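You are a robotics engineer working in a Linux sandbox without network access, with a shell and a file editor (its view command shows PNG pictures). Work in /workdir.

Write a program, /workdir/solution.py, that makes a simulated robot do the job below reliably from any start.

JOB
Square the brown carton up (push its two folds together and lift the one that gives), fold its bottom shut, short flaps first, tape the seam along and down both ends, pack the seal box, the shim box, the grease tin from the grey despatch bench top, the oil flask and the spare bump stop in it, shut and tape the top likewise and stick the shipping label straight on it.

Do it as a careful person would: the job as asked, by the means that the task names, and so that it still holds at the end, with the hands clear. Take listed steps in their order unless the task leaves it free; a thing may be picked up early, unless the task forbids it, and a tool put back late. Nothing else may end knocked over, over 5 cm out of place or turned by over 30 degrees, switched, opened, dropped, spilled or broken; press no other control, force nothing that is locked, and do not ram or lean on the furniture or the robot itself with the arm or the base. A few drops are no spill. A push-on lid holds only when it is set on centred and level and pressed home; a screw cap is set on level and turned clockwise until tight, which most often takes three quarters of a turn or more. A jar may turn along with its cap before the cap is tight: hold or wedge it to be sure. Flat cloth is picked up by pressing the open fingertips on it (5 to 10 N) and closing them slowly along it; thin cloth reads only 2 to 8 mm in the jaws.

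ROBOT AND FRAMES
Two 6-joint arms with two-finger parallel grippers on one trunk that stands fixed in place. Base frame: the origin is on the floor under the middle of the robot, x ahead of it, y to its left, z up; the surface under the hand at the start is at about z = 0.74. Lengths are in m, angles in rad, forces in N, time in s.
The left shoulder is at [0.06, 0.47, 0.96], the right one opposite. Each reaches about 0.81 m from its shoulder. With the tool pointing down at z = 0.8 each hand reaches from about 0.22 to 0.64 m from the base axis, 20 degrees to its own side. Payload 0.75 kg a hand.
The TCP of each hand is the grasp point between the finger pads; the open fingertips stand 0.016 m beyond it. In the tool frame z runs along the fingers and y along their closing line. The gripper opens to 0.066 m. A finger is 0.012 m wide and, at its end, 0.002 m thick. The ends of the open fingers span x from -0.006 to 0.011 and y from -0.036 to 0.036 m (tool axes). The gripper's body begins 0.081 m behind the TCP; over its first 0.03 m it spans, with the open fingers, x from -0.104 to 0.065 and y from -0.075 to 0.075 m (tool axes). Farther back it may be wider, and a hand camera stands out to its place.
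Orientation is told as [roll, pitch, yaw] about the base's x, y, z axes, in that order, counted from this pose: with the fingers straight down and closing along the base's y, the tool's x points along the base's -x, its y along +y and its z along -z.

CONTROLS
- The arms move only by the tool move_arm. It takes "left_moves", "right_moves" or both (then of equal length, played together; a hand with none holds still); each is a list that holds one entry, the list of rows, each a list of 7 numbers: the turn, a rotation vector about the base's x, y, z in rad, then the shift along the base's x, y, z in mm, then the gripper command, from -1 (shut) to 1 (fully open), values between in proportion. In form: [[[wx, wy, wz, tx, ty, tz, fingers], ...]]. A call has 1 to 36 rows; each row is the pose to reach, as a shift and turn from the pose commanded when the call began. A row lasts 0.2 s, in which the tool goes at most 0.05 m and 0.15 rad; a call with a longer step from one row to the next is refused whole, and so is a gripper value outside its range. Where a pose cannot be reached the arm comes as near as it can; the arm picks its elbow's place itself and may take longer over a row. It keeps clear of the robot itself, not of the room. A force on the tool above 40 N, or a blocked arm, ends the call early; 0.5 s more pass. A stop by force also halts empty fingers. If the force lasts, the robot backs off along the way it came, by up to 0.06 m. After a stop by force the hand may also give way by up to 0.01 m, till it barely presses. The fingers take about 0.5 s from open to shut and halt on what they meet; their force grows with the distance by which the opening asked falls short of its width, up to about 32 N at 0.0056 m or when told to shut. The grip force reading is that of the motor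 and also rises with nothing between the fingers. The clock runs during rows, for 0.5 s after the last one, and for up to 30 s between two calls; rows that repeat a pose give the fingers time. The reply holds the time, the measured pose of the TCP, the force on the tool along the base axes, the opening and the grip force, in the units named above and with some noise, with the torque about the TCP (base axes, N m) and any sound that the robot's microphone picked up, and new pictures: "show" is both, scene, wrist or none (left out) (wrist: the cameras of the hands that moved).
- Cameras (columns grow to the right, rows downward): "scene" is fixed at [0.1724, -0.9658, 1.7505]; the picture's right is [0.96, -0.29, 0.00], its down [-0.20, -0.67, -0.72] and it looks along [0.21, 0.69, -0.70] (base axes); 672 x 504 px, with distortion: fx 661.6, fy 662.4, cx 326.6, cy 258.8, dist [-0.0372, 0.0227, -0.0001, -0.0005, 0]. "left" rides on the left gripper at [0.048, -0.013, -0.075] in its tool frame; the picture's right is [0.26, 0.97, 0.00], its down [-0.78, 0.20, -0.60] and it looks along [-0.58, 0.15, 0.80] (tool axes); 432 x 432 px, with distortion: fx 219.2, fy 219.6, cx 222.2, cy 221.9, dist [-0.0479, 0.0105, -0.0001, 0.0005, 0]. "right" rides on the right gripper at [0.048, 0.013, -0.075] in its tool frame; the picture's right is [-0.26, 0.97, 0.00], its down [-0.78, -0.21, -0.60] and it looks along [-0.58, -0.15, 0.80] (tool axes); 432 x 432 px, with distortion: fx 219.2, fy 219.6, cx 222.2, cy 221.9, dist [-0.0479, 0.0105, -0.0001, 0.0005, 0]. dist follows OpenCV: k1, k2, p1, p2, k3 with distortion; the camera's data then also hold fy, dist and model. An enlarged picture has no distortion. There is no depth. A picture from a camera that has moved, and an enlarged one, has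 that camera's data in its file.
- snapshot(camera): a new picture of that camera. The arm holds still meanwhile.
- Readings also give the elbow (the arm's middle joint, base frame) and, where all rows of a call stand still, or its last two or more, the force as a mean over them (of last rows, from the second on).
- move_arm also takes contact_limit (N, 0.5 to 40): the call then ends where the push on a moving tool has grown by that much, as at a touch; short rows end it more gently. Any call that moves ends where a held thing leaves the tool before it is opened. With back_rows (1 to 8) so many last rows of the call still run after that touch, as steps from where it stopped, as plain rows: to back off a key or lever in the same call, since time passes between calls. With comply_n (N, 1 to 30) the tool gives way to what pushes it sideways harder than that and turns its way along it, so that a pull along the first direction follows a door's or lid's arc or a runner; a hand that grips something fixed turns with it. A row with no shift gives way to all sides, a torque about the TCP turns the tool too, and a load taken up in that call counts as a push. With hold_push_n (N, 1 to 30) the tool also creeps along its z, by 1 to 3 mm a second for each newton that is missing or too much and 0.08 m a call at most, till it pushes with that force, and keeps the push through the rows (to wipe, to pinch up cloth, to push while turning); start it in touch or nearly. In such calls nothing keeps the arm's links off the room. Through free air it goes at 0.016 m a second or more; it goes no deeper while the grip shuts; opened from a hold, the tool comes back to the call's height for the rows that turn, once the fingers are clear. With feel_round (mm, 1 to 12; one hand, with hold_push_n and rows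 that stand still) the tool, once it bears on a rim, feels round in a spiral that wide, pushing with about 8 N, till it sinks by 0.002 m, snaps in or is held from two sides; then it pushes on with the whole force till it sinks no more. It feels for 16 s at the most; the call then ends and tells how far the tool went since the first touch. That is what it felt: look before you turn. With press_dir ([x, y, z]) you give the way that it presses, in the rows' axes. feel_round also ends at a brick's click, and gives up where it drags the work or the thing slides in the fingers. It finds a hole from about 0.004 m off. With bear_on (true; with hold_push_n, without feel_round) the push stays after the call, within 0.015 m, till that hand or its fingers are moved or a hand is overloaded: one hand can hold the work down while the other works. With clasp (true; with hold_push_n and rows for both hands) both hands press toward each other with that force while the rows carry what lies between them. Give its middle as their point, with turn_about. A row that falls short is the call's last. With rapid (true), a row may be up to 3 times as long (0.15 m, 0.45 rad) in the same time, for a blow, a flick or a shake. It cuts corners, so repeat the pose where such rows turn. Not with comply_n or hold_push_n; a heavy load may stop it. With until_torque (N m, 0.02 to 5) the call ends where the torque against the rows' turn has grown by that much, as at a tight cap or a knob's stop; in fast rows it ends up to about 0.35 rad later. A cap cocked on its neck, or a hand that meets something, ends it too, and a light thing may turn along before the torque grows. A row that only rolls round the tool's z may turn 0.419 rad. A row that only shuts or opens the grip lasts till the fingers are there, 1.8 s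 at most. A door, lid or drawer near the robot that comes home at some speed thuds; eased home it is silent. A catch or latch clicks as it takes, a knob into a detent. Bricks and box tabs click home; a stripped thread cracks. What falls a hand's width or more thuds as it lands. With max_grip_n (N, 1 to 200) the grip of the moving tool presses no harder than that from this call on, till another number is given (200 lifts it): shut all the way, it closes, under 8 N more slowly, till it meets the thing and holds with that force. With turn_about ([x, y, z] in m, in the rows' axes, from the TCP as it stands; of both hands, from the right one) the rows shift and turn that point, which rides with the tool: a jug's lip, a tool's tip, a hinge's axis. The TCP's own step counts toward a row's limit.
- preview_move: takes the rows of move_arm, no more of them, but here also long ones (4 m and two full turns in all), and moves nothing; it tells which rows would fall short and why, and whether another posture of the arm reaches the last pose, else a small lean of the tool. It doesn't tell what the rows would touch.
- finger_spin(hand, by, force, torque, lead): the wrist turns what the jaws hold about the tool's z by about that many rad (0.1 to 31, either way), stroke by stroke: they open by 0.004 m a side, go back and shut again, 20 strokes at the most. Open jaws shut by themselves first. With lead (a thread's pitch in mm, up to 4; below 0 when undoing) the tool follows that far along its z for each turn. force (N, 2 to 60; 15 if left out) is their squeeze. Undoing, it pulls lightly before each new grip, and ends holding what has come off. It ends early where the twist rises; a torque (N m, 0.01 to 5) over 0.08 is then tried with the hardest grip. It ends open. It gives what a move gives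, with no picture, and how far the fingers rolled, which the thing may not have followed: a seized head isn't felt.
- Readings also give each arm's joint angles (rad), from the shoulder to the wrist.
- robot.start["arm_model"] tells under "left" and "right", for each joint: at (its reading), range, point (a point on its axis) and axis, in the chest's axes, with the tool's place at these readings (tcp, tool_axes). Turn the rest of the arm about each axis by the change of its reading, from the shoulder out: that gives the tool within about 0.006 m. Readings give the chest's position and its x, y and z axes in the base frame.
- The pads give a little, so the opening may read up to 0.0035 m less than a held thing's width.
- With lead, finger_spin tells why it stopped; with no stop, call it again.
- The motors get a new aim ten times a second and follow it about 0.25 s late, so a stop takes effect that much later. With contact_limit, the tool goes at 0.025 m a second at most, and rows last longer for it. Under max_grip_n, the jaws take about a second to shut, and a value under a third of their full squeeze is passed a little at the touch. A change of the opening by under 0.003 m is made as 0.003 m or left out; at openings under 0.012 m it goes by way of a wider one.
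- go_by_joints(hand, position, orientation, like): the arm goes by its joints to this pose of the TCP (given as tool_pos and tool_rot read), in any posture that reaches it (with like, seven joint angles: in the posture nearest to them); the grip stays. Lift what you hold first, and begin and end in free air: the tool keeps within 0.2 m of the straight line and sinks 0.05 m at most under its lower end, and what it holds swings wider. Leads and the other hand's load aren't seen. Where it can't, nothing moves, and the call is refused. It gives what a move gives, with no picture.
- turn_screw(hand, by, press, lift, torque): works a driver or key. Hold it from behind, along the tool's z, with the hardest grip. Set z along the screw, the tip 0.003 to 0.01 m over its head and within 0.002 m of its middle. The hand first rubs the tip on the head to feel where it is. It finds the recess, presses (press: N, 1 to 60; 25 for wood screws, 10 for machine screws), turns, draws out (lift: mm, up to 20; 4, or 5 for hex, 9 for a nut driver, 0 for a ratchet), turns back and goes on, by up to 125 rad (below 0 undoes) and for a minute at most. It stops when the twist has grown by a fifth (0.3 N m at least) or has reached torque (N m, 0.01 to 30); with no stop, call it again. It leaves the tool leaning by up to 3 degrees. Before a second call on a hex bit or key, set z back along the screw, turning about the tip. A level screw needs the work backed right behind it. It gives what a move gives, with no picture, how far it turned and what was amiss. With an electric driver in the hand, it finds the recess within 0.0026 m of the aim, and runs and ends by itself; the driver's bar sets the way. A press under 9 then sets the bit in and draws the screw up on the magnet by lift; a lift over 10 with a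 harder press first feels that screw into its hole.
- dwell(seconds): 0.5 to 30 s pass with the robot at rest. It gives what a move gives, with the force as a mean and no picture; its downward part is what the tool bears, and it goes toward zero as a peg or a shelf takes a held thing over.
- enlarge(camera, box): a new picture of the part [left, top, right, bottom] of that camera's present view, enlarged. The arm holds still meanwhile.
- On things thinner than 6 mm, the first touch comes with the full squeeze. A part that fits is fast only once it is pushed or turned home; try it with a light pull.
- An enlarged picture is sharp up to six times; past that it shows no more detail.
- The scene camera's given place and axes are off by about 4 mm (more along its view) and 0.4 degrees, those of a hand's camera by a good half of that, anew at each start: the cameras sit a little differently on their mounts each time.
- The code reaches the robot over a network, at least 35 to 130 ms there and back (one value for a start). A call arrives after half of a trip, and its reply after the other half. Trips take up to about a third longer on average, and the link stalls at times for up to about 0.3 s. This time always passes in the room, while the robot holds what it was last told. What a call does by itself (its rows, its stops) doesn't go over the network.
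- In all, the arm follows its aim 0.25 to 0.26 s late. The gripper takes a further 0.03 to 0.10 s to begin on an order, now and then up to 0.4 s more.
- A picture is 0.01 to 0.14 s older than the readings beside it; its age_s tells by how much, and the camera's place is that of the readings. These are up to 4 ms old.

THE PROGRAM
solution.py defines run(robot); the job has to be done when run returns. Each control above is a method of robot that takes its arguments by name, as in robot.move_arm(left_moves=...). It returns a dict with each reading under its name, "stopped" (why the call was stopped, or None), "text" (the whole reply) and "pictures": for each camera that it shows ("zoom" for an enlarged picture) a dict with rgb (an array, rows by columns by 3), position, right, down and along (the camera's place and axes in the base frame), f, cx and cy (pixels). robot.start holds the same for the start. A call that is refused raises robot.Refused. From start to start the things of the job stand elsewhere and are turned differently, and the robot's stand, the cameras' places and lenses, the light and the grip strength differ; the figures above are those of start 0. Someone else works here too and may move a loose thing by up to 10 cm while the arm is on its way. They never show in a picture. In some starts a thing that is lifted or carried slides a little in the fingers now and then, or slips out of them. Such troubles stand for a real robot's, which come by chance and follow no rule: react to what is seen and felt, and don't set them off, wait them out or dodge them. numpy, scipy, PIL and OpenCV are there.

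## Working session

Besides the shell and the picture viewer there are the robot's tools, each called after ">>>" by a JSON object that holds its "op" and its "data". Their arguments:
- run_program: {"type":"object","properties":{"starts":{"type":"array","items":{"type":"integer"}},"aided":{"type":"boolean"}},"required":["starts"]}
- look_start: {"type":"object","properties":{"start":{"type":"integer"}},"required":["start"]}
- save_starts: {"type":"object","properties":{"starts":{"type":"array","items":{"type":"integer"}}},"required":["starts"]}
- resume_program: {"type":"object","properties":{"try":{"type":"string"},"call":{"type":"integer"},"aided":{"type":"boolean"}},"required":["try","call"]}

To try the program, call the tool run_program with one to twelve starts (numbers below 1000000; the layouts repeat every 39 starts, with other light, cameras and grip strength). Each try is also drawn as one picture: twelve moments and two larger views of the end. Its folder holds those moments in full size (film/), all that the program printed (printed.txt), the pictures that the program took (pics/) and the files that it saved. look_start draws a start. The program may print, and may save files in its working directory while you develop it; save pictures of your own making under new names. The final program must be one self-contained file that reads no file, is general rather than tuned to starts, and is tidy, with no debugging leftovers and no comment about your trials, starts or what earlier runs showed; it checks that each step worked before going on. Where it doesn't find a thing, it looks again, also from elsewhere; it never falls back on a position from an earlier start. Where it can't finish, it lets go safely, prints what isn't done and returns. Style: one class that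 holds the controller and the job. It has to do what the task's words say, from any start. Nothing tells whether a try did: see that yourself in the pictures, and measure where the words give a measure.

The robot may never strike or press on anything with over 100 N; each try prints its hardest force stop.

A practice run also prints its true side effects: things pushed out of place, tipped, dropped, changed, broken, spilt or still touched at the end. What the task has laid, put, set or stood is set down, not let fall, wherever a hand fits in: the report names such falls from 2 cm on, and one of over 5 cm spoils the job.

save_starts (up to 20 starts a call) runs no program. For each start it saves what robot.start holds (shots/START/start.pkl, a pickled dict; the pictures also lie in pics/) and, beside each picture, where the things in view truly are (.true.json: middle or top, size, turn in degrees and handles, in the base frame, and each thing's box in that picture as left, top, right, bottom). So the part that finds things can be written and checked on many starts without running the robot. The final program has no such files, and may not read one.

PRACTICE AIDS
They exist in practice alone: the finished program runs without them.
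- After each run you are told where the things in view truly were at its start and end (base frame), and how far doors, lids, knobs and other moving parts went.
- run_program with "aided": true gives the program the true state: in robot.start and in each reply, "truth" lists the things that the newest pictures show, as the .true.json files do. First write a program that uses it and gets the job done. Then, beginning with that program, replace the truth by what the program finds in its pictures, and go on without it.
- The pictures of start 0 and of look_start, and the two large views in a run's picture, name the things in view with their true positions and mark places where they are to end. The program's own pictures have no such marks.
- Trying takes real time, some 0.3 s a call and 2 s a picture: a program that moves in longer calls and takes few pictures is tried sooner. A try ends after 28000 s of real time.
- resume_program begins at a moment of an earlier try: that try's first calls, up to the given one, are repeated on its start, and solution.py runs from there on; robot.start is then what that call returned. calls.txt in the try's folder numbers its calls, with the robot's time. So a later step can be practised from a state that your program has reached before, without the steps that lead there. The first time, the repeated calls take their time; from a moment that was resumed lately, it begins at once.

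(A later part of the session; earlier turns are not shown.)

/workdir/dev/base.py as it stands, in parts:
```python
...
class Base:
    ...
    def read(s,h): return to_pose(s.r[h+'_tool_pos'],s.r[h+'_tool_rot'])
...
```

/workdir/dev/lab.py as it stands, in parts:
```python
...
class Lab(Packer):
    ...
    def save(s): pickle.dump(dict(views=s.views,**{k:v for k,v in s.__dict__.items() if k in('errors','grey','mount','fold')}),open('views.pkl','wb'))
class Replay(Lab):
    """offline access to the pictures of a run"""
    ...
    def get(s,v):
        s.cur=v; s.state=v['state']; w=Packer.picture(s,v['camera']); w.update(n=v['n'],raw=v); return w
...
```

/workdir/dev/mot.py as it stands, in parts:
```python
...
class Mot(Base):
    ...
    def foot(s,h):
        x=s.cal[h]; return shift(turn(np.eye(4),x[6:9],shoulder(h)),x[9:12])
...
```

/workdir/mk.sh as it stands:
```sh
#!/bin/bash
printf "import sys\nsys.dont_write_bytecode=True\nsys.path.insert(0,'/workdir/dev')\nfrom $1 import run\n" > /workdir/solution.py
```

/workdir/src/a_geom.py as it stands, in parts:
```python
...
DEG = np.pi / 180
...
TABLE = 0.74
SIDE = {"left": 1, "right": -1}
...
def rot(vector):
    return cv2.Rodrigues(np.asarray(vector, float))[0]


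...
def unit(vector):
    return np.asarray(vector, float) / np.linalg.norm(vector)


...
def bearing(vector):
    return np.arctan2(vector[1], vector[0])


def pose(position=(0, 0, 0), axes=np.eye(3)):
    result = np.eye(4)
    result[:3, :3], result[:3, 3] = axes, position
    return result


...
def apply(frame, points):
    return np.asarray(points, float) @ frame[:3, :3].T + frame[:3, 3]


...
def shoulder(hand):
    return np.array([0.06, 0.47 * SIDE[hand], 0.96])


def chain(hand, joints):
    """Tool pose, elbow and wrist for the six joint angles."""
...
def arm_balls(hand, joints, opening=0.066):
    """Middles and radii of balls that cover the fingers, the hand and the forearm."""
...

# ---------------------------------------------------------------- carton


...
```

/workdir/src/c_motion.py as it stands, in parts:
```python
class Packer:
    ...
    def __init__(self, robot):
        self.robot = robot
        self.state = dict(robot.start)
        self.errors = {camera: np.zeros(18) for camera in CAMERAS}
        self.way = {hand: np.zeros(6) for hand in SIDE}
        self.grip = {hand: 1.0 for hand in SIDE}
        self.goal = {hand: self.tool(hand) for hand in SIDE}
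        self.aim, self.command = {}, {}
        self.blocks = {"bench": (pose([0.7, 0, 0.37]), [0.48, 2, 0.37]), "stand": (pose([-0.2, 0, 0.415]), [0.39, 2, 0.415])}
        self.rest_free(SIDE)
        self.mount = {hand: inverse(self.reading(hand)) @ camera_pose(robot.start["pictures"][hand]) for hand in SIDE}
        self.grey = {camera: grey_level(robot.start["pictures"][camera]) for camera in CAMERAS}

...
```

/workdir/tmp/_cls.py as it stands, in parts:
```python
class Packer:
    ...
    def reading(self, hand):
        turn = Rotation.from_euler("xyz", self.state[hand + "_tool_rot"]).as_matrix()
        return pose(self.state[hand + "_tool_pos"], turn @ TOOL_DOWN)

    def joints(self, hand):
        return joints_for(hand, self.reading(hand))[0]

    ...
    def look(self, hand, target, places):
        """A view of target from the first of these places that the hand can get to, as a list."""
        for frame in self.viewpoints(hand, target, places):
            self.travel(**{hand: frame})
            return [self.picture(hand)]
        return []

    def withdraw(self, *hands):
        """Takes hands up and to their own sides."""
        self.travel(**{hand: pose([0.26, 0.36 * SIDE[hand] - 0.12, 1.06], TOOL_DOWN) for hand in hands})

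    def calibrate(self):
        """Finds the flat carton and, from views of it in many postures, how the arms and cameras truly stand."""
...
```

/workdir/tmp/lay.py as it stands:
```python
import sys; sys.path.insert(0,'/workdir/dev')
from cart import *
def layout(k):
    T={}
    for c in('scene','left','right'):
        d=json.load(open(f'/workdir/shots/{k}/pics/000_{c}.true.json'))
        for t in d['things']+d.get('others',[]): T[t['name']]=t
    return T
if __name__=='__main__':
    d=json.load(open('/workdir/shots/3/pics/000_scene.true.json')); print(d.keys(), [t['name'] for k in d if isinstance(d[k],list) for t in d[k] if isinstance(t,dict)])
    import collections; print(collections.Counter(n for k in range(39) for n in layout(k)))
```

View /workdir/start0/pics/000_scene.png

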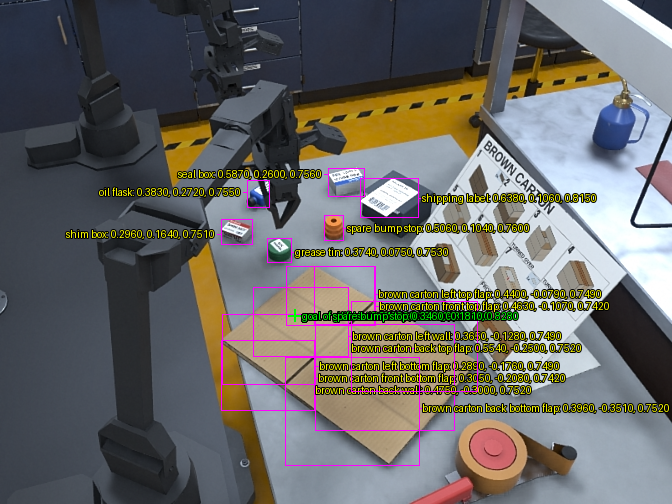

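```bash
cd /workdir/dev; cat > ../tmp/t1.py <<'E'
import sys; sys.path.insert(0,'/workdir/dev')
from lab import *
for run in('048_start21','048_start4','048_start25'):
    s=Replay(run)
    for v in s.saved:
        if v['camera'] in SIDE:
            s.state=v['state']; h=v['camera']; q=s.joints(h); T=s.reading(h)
            m,r=arm_balls(h,q); m=m[:-5]; r=r[:-5]
            sh=shoulder(h); el=chain(h,q)[1]
            base=np.linspace(sh-[0,0,.13],sh,6); up=np.linspace(sh,el,8)
            gb=(np.linalg.norm(m[:,None]-base,axis=2)-r[:,None]).min(); gu=(np.linalg.norm(m[:,None]-up,axis=2)-r[:,None]).min()
            print(run[-7:],v['n'],h,T[:3,3],q.round(2),'base %.3f upper %.3f'%(gb,gu))
E
python3 ../tmp/t1.py; cat body.py
```

```text
start21 2 right [ 0.349 -0.291  1.12 ] [ 0.6  -0.02  1.39 -0.08  1.81  0.01] base 0.357 upper 0.205
start21 5 left [0.294 0.043 1.143] [ 1.07  0.27  0.96  0.    1.58 -0.03] base 0.456 upper 0.205
start21 9 right [ 0.15  -0.003  0.947] [ 1.67  0.89  0.88 -0.87  2.03 -1.48] base 0.432 upper 0.188
start21 11 right [ 0.222 -0.334  0.944] [ 0.41 -0.88  2.79  0.51  0.66 -1.1 ] base 0.110 upper 0.085
start21 13 right [ 0.181 -0.409  0.952] [-0.78 -0.77  2.77  0.7   1.56 -0.84] base 0.045 upper 0.045
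start21 15 right [ 0.29 -0.37  1.08] [-0.16 -0.43  2.1   0.74  1.57  0.47] base 0.220 upper 0.191
start21 17 right [ 0.154 -0.372  1.   ] [ 2.26 -1.32  2.7  -0.75  1.72  0.46] base 0.073 upper 0.064
start21 19 right [ 0.388 -0.105  0.944] [0.83 0.8  0.74 0.03 1.94 0.63] base 0.460 upper 0.205
start21 21 right [ 0.163 -0.196  0.948] [ 1.61 -0.26  2.38 -0.75  0.97  1.83] base 0.196 upper 0.160
start21 24 left [0.235 0.116 0.932] [ 0.95 -0.09  2.49  2.11  0.39 -1.11] base 0.190 upper 0.143
start21 26 left [ 0.153 -0.07   1.052] [ 1.61  0.71  0.64 -0.6   1.74 -0.32] base 0.494 upper 0.205
start21 28 left [0.403 0.081 0.915] [ 0.52  0.56  1.59  1.17  1.15 -0.16] base 0.382 upper 0.205
start21 30 left [0.428 0.089 1.087] [0.56 0.65 0.67 0.72 1.79 0.32] base 0.488 upper 0.205
start21 32 left [0.278 0.161 1.077] [ 0.64 -0.27  2.01  0.77  1.    0.36] base 0.300 upper 0.198
start21 34 left [0.193 0.087 0.939] [ 1.5  -0.03  2.32 -1.41  0.57  0.48] base 0.230 upper 0.167
start21 36 left [ 0.198 -0.035  0.933] [ 1.46  0.32  1.75 -0.78  0.63  1.83] base 0.353 upper 0.205
start21 39 left [0.3   0.181 1.071] [0.87 0.13 1.37 0.01 1.75 0.02] base 0.365 upper 0.205
start21 41 left [0.488 0.171 1.048] [0.55 0.45 0.99 0.16 1.51 1.04] base 0.459 upper 0.205
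start21 43 left [0.33  0.048 1.076] [0.89 0.41 0.97 0.28 1.61 1.03] base 0.451 upper 0.205
start21 45 right [ 0.396 -0.599  1.07 ] [-0.41  0.08  1.44  0.09  1.74 -0.04] base 0.351 upper 0.205
_start4 2 right [ 0.351 -0.289  1.123] [ 0.6  -0.01  1.37 -0.07  1.82  0.01] base 0.361 upper 0.205
_start4 5 left [0.292 0.044 1.141] [ 1.07  0.27  0.98 -0.    1.57 -0.03] base 0.453 upper 0.205
_start4 9 right [ 0.296 -0.506  0.937] [-0.56 -0.33  2.42  0.56  1.12 -1.69] base 0.159 upper 0.154
_start4 11 right [ 0.187 -0.129  0.936] [ 1.58  0.61  1.53 -0.77  1.94 -1.65] base 0.333 upper 0.198
_start4 13 right [ 0.145 -0.452  0.956] [-1.09 -0.69  2.69  0.44  1.74 -1.09] base 0.041 upper 0.038
_start4 15 right [ 0.146 -0.453  0.95 ] [-1.04 -0.72  2.7   0.43  1.69 -1.05] base 0.039 upper 0.037
_start4 17 right [ 0.146 -0.453  0.95 ] [-1.04 -0.72  2.7   0.43  1.69 -1.05] base 0.039 upper 0.037
_start4 19 right [ 0.292 -0.64   1.029] [-1.1   0.04  1.9   0.73  1.8   1.05] base 0.252 upper 0.191
_start4 21 right [ 0.428 -0.232  0.923] [ 0.69  0.78  0.97 -0.29  2.01  1.4 ] base 0.400 upper 0.191
_start4 24 left [ 0.135 -0.11   1.078] [ 1.66  0.53  0.94 -0.72  1.3  -0.59] base 0.473 upper 0.205
_start4 26 left [ 0.225 -0.156  0.943] [ 1.48  0.68  1.2  -0.91  0.73 -0.21] base 0.443 upper 0.205
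_start4 28 left [ 0.26  -0.095  0.993] [1.17 0.37 1.54 0.49 0.41 0.65] base 0.392 upper 0.205
_start4 30 left [ 0.336 -0.176  0.945] [1.07 0.88 0.77 0.51 0.8  0.7 ] base 0.489 upper 0.205
_start4 32 left [ 0.3   -0.085  1.079] [1.04 0.44 1.08 0.46 0.98 0.78] base 0.458 upper 0.205
_start4 34 left [ 0.178 -0.081  1.088] [ 1.39  0.23  1.36 -0.13  0.81  1.21] base 0.421 upper 0.205
_start4 36 left [ 0.243 -0.216  0.93 ] [ 1.37  0.91  0.77 -0.35  0.72  1.4 ] base 0.489 upper 0.205
_start4 39 left [0.307 0.19  1.07 ] [0.84 0.17 1.33 0.02 1.82 0.01] base 0.369 upper 0.205
_start4 41 left [0.496 0.177 1.046] [0.52 0.54 0.85 0.18 1.63 1.04] base 0.467 upper 0.205
_start4 43 left [0.333 0.056 1.069] [0.87 0.46 0.92 0.3  1.69 1.04] base 0.449 upper 0.205
_start4 45 right [ 0.405 -0.598  1.07 ] [-0.43  0.08  1.45  0.13  1.69 -0.02] base 0.353 upper 0.205
start25 2 right [ 0.347 -0.291  1.122] [ 0.6  -0.03  1.4  -0.08  1.81  0.02] base 0.356 upper 0.205
start25 5 left [0.291 0.041 1.143] [ 1.07  0.28  0.94  0.01  1.59 -0.03] base 0.456 upper 0.205
start25 9 right [ 0.524 -0.211  0.924] [ 0.61  0.87  0.69 -0.27  1.78 -1.19] base 0.470 upper 0.205
start25 11 right [ 0.309 -0.394  1.095] [ 0.28 -0.65  2.1   0.03  1.19 -1.09] base 0.233 upper 0.192
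start25 13 right [ 0.317 -0.126  1.069] [ 1.24  0.36  1.23 -0.74  1.82 -0.89] base 0.394 upper 0.205
start25 15 right [ 0.333 -0.516  0.969] [-0.82 -0.    2.31  1.    1.5  -0.28] base 0.209 upper 0.170
start25 17 right [ 0.313 -0.268  0.936] [ 1.11 -0.15  2.42 -1.08  0.89  0.26] base 0.207 upper 0.155
start25 19 right [ 0.336 -0.047  0.956] [ 1.22  0.88  0.71 -0.67  1.95  1.22] base 0.460 upper 0.201
start25 21 right [ 0.559 -0.451  1.052] [-0.23  0.66  0.78  0.75  1.9   1.24] base 0.452 upper 0.205
start25 24 left [0.283 0.026 1.087] [ 1.28  0.08  1.56 -0.55  0.96 -0.61] base 0.389 upper 0.205
start25 26 left [0.399 0.02  0.928] [ 0.76  0.41  1.81  1.59  0.5  -0.54] base 0.342 upper 0.205
start25 28 left [ 0.342 -0.113  0.932] [ 1.29  0.74  1.08 -0.81  0.87 -0.33] base 0.459 upper 0.205
start25 30 left [ 0.471 -0.052  0.961] [ 0.79  0.86  0.66  0.42  1.13 -0.22] base 0.496 upper 0.205
start25 32 left [0.436 0.035 1.   ] [0.65 0.41 1.46 0.94 0.84 0.23] base 0.404 upper 0.205
start25 34 left [0.319 0.061 1.08 ] [ 0.9  -0.04  1.77  0.44  0.67  0.69] base 0.350 upper 0.205
start25 36 left [ 0.329 -0.131  1.004] [ 1.23  0.77  0.69 -0.28  1.12  1.28] base 0.495 upper 0.205
start25 39 left [0.307 0.189 1.07 ] [ 0.85  0.17  1.33  0.    1.82 -0.04] base 0.369 upper 0.205
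start25 41 left [0.494 0.177 1.047] [0.53 0.53 0.87 0.16 1.62 1.  ] base 0.467 upper 0.205
start25 43 left [0.336 0.058 1.068] [0.87 0.48 0.89 0.28 1.72 0.99] base 0.453 upper 0.205
start25 45 right [ 0.399 -0.602  1.068] [-0.39  0.1   1.43  0.04  1.74 -0.08] base 0.354 upper 0.205
from lab import *
from scipy.spatial import cKDTree
def box(lo,hi,d=.008):
    g=[np.linspace(a,b,max(2,int((b-a)/d)+1)) for a,b in zip(lo,hi)]; return np.stack(np.meshgrid(*g),-1).reshape(-1,3)
def hand_points(o=.066):
    P=[box([-.018,-.075,-.095],[.018,.075,-.07]),box([.04,-.025,-.092],[.065,.025,-.068]),box([-.115,-.021,-.135],[-.04,.021,-.092]),box([-.04,-.027,-.14],[.015,.027,-.07]),box([-.028,-.028,-.23],[.028,.028,-.14])]
    for z in np.arange(-.07,.017,.006):
        w=np.interp(z,[-.042,.016],[.025,.006]); t=np.interp(z,[-.04,.016],[.026,.002])
        for s in(1,-1): P.append(box([.0025-w,0,z],[.0025+w,t,z])[::1]*[1,s,1]+[0,s*o/2,0])
    return np.vstack(P)
def gun_points():
    P=[box([-.153,-.027,.011],[-.025,-.006,.047]),box([-.03,-.04,0],[.14,.0,.004])]
    for c,r,z in(((.036,.010),.0525,(.005,.053)),((.1415,-.05),.012,(.003,.055))):
        P+= [np.array([[c[0]+r*np.cos(a),c[1]+r*np.sin(a),h] for a in np.arange(0,6.28,.008/r) for h in np.linspace(*z,7)])]
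    return np.vstack(P)
def gap(A,B): d,i=cKDTree(A).query(B); k=d.argmin(); return d[k],B[k]
```

```bash
cd /workdir; cat > tmp/t2.py <<'E'
import sys; sys.path.insert(0,'/workdir/tmp')
from lay import *
from lay2 import carton
for k in range(39):
    T=layout(k)
    f=lambda n: '%5.2f %5.2f %4.0f'%(*T[n]['centre'][:2],T[n]['yaw']) if n in T else '       -        '
    its=[T[n]['centre'] for n in('seal box','shim box','grease tin','oil flask','spare bump stop') if n in T]
    print('%2d'%k,'C',f('brown carton'),'|B',f('leaflet'),'|L',f('shipping label'),'|G',f('red tape gun'),'|',' '.join('%.0f,%.0f'%(c[0]*100,c[1]*100) for c in its))
print(layout(0).get('leaflet'),layout(0).get('label feeder'))
E
python3 tmp/t2.py 2>&1 | tail -42; ls runs/048_start21; grep -i -E "leaflet|feeder" -r runs/048_start21/*.txt | head
```

```text
 0 C  0.38 -0.16  -57 |B        -         |L  0.64  0.11  -61 |G        -         | 59,26 30,16 37,8 38,27 51,10
 1 C  0.47 -0.12  -90 |B        -         |L  0.62  0.14  -90 |G        -         | 46,29 42,11 34,21 44,19 54,7
 2 C  0.47 -0.15  -82 |B        -         |L  0.62  0.12  -86 |G        -         | 26,-3 37,4 49,8 45,20 30,20
 3 C  0.41 -0.20  -71 |B        -         |L  0.67  0.11 -110 |G        -         | 34,18 40,2 48,6 47,16 58,-6
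 4 C  0.41 -0.31 -100 |B        -         |L  0.53 -0.01  -90 |G        -         | 33,15 26,-8 34,-11 39,-1 44,10
 5 C  0.41 -0.23 -113 |B        -         |L  0.54  0.04  -81 |G        -         | 33,0 24,11 24,-1 33,19 42,4
 6 C  0.42 -0.24  -76 |B        -         |L  0.59  0.05  -69 |G        -         | 23,15 36,-1 27,-2 42,25 38,14
 7 C  0.44 -0.13  -92 |B        -         |L  0.52  0.10 -103 |G        -         | 28,21 24,3 24,-17 38,12 25,-5
 8 C  0.31 -0.14  -96 |B        -         |L  0.59  0.04 -102 |G        -         | 28,19 24,4 40,28 38,9 49,-0
 9 C  0.35 -0.18  -63 |B        -         |L  0.51  0.17  -99 |G        -         | 31,25 42,7 32,1 27,11 56,-3
10 C  0.33 -0.23  -80 |B        -         |L  0.47  0.02  -75 |G        -         | 24,13 34,-4 54,-11 34,21 38,12
11 C  0.33 -0.11  -73 |B        -         |L  0.51  0.21  -84 |G        -         | 35,23 33,9 53,3 30,33 53,33
12 C  0.39 -0.04 -109 |B        -         |L  0.55  0.24  -72 |G        -         | 37,38 23,13 39,16 44,29 24,27
13 C  0.38 -0.17  -85 |B        -         |L  0.53  0.12  -79 |G        -         | 32,15 25,-0 37,5 39,29 42,14
14 C  0.36 -0.23  -84 |B        -         |L  0.57  0.08  -90 |G        -         | 46,25 32,1 48,-1 26,11 33,26
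15 C  0.36 -0.02 -106 |B        -         |L  0.56  0.25 -102 |G        -         | 24,21 34,28 32,18 51,39 48,13
16 C  0.29 -0.23  -72 |B        -         |L  0.56  0.07  -74 |G  0.42 -0.69   23 | 35,9 31,-4 61,-5 25,7 44,2
17 C  0.42 -0.20  -73 |B        -         |L  0.54  0.07  -84 |G        -         | 32,24 36,1 38,14 45,24 45,2
18 C  0.37 -0.17  -90 |B        -         |L  0.53  0.10  -90 |G        -         | 38,-1 24,1 45,20 34,14 53,-2
19 C  0.42 -0.10  -68 |B        -         |L  0.61  0.14 -100 |G        -         | 36,29 36,14 24,9 50,19 58,2
20 C  0.38 -0.22  -64 |B        -         |L  0.60  0.06  -99 |G        -         | 34,9 45,0 33,-3 48,17 55,-14
21 C  0.37 -0.07  -90 |B        -         |L  0.53  0.20  -90 |G        -         | 26,24 56,8 33,14 34,24 43,26
22 C  0.43 -0.15  -77 |B        -         |L  0.56  0.15 -106 |G        -         | 29,26 26,2 27,13 43,19 35,9
23 C  0.39 -0.13  -65 |B        -         |L  0.63  0.09  -66 |G        -         | 46,17 26,2 33,6 36,24 49,7
24 C  0.43 -0.14  -73 |B        -         |L  0.69  0.15  -92 |G        -         | 43,5 39,16 34,30 53,21 65,26
25 C        -         |B        -         |L  0.67  0.16  -79 |G        -         | 44,23 40,7 48,12 56,22 54,1
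26 C  0.35 -0.19  -77 |B  0.66 -0.24  -89 |L  0.59  0.05  -84 |G        -         | 40,21 31,1 44,7 32,10 50,-3
27 C  0.35 -0.14  -96 |B        -         |L  0.57  0.15  -73 |G        -         | 46,24 27,33 31,7 41,16 42,8
28 C  0.42 -0.12  -90 |B        -         |L  0.57  0.14  -90 |G        -         | 32,23 26,9 46,20 40,10 51,4
29 C  0.45 -0.18 -104 |B        -         |L  0.53  0.10  -90 |G        -         | 26,14 22,-3 29,4 42,11 26,22
30 C        -         |B        -         |L  0.57  0.14  -90 |G        -         | 35,12 26,7 32,27 49,19 46,4
31 C        -         |B        -         |L  0.59  0.22  -87 |G        -         | 33,18 32,28 43,30 39,41 43,22
32 C  0.45 -0.21  -79 |B        -         |L  0.63  0.10  -86 |G        -         | 35,9 51,28 39,27 45,12 45,-1
33 C  0.37 -0.21 -110 |B        -         |L  0.59  0.07  -82 |G        -         | 50,2 27,16 38,21 27,3 36,-1
34 C  0.39 -0.21  -93 |B        -         |L  0.57  0.10  -90 |G        -         | 30,23 26,-0 38,4 38,13 46,23
35 C  0.49 -0.20 -105 |B        -         |L  0.61  0.12 -102 |G        -         | 32,21 29,2 39,1 43,14 49,4
36 C  0.42 -0.07  -90 |B        -         |L  0.57  0.20  -90 |G        -         | 56,30 45,29 38,11 39,24 46,10
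37 C  0.43 -0.16  -87 |B        -         |L  0.54  0.08 -107 |G        -         | 27,26 28,0 43,18 29,10 41,2
38 C  0.38 -0.13  -67 |B        -         |L  0.62  0.09  -54 |G        -         | 29,27 50,8 51,19 36,11 46,32
None None
calls.txt
film
film.png
log.txt
pics
printed.txt
solution.py
views.pkl
```

```bash
cd /workdir; ls -la tmp/*.png | tail -30; cat tmp/lay2.py
```

```text
-rw-r--r-- 1 agent agent 2479338 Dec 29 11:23 tmp/m1.png
-rw-r--r-- 1 agent agent 2619778 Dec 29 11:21 tmp/m2.png
-rw-r--r-- 1 agent agent 2179113 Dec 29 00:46 tmp/m3.png
from lay import *
def carton(k):
    T=layout(k)
    if 'brown carton' in T: t=T['brown carton']; return pose([*t['centre'][:2],.7435],rz(D(t['yaw'])))
    t=T['brown carton inside']; R=rz(D(t['yaw'])); return pose(np.r_[t['top'][:2],.7435]+R[:,1]*.045,R)
ITEMS=('seal box','shim box','grease tin','oil flask','spare bump stop')
if __name__=='__main__':
    S=330; W,H=int(1.3*S),int(.72*S); ims=[]
    uv=lambda P:np.round(np.c_[(.5-np.asarray(P)[:,1])*S,(.8-np.asarray(P)[:,0])*S]).astype(np.int32)
    for k in range(39):
        p=pickle.load(open(f'/workdir/shots/{k}/start.pkl','rb'))['pictures']['scene']; T=cam_pose(p)
        j,i=np.meshgrid(np.arange(W),np.arange(H)); P=np.stack([.8-i/S,.5-j/S,0*i+.745],-1); u=project(p,T,P).astype(np.float32)
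        im=cv2.remap(p['rgb'],u[...,0],u[...,1],cv2.INTER_LINEAR); L=layout(k); C=carton(k)
        cv2.polylines(im,[uv(app(C,[[-.12,-.136,0],[.29,-.136,0],[.29,.136,0],[-.12,.136,0]]))],True,(0,255,0))
        for n in ITEMS+('shipping label',):
            t=L[n]; a,b=np.array(t['size'][:2])/2; cv2.polylines(im,[uv(app(pose(t['centre'],rz(D(t['yaw']))),[[-a,-b,0],[a,-b,0],[a,b,0],[-a,b,0]]))],True,(255,0,255))
        cv2.line(im,*map(tuple,uv([[.1,0],[.8,0]])),(0,255,255)); cv2.line(im,*map(tuple,uv([[.4,.5],[.4,-.8]])),(0,255,255)); cv2.putText(im,str(k),(5,20),0,.7,(255,255,0),2); ims.append(im)
        if k<39: print(k,C[:2,3],round(np.degrees(np.arctan2(C[1,0],C[0,0]))),'| items in carton frame X',np.array([app(inv(C),L[n]['centre'])[0] for n in ITEMS]).max().round(2),'miny',min(L[n]['centre'][1] for n in ITEMS),'maxx',max(L[n]['centre'][0] for n in ITEMS),'label',L['shipping label']['centre'][:2],L['shipping label']['yaw'])
    save('/workdir/tmp/m1.png',ims[:20],4); save('/workdir/tmp/m2.png',ims[20:],4)
```

```bash
cd /workdir; python3 - <<'E'
import re
p='src/c_motion.py'; s=open(p).read()
s=s.replace('''        self.blocks = {"bench": (pose([0.7, 0, 0.37]), [0.48, 2, 0.37]), "stand": (pose([-0.2, 0, 0.415]), [0.39, 2, 0.415])}
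''','''        self.blocks = {"bench": (pose([0.7, 0, 0.37]), [0.48, 2, 0.37]), "stand": (pose([-0.2, 0, 0.415]), [0.39, 2, 0.415]),
                       "board": board(0.53), "unseen": (pose([0.45, -0.2, TABLE]), [0.3, 0.7, 0.085])}
        self.blocks.update({hand + " shoulder": (pose(shoulder(hand) - 0.04 * Z), [0.055, 0.055, 0.09]) for hand in SIDE})
''')
open(p,'w').write(s)
p='src/a_geom.py'; s=open(p).read()
s=s.replace('''# ---------------------------------------------------------------- carton
''','''def board(foot, middle=-0.15, half_width=0.45):
    """The block behind the face of the leaflet's board, which leans back from its foot."""
    return pose([foot, middle, TABLE], rot(Y * 36 * DEG)) @ pose([0.15, 0, 0.165]), [0.15, half_width, 0.165]


# ---------------------------------------------------------------- carton
''')
open(p,'w').write(s)
E
cat > dev/h2.py <<'E'
from lab import *
ITEMS=('seal box','shim box','grease tin','oil flask','spare bump stop')
def run(robot):
    s=Lab(robot)
    try:
        v,share=s.calibrate(); c=s.truth.get('carton'); s.p('share',share,c and (apply(s.fold,[.12,0,0])-c['centre'],c['yaw'],bearing(s.fold[:3,0])/DEG))
        s.tag='survey'
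        for h,tg,pl in(('right',[.42,-.6,TABLE],[(.36,-.58,1.15)]),('right',[.55,-.15,TABLE],[(.42,-.2,1.15)])): s.look(h,tg,pl)
        s.tag='gun'; g=s.truth.get('red tape gun')
        if g: c=np.array(g['centre']); s.look('right',c,[c+[-.02,0,.28],c+[-.05,0,.33]])
        s.withdraw('right'); s.tag='survey'
        for h,tg,pl in(('left',[.33,-.02,TABLE],[(.28,.0,1.12)]),('left',[.3,.27,TABLE],[(.27,.25,1.12)]),('left',[.55,.22,TABLE],[(.47,.22,1.12),(.4,.15,1.15)])): s.look(h,tg,pl)
        for n in ITEMS+('shipping label',):
            if n not in s.truth: s.p('missing',n); continue
            c=np.array(s.truth[n]['centre']); s.tag=n; to=unit((shoulder('left')-c)*[1,1,0])
            if not s.look('left',c,[c+to*d+Z*h for d in(0,.04,.08,.12,.16,.2) for h in(.23,.27)]): s.p('no look',n)
    except Trouble as e: s.p('TROUBLE',e)
    s.save()
E
./mk.sh h2; cd dev; python3 dry.py h2 21; cat ../tmp/log.txt
```

```text
dry ok 100.6
[37 72] share 0.5948453608247423 (array([-0.006, -0.004, -0.002]), -90.0, np.float64(-89.90892248732366))
```

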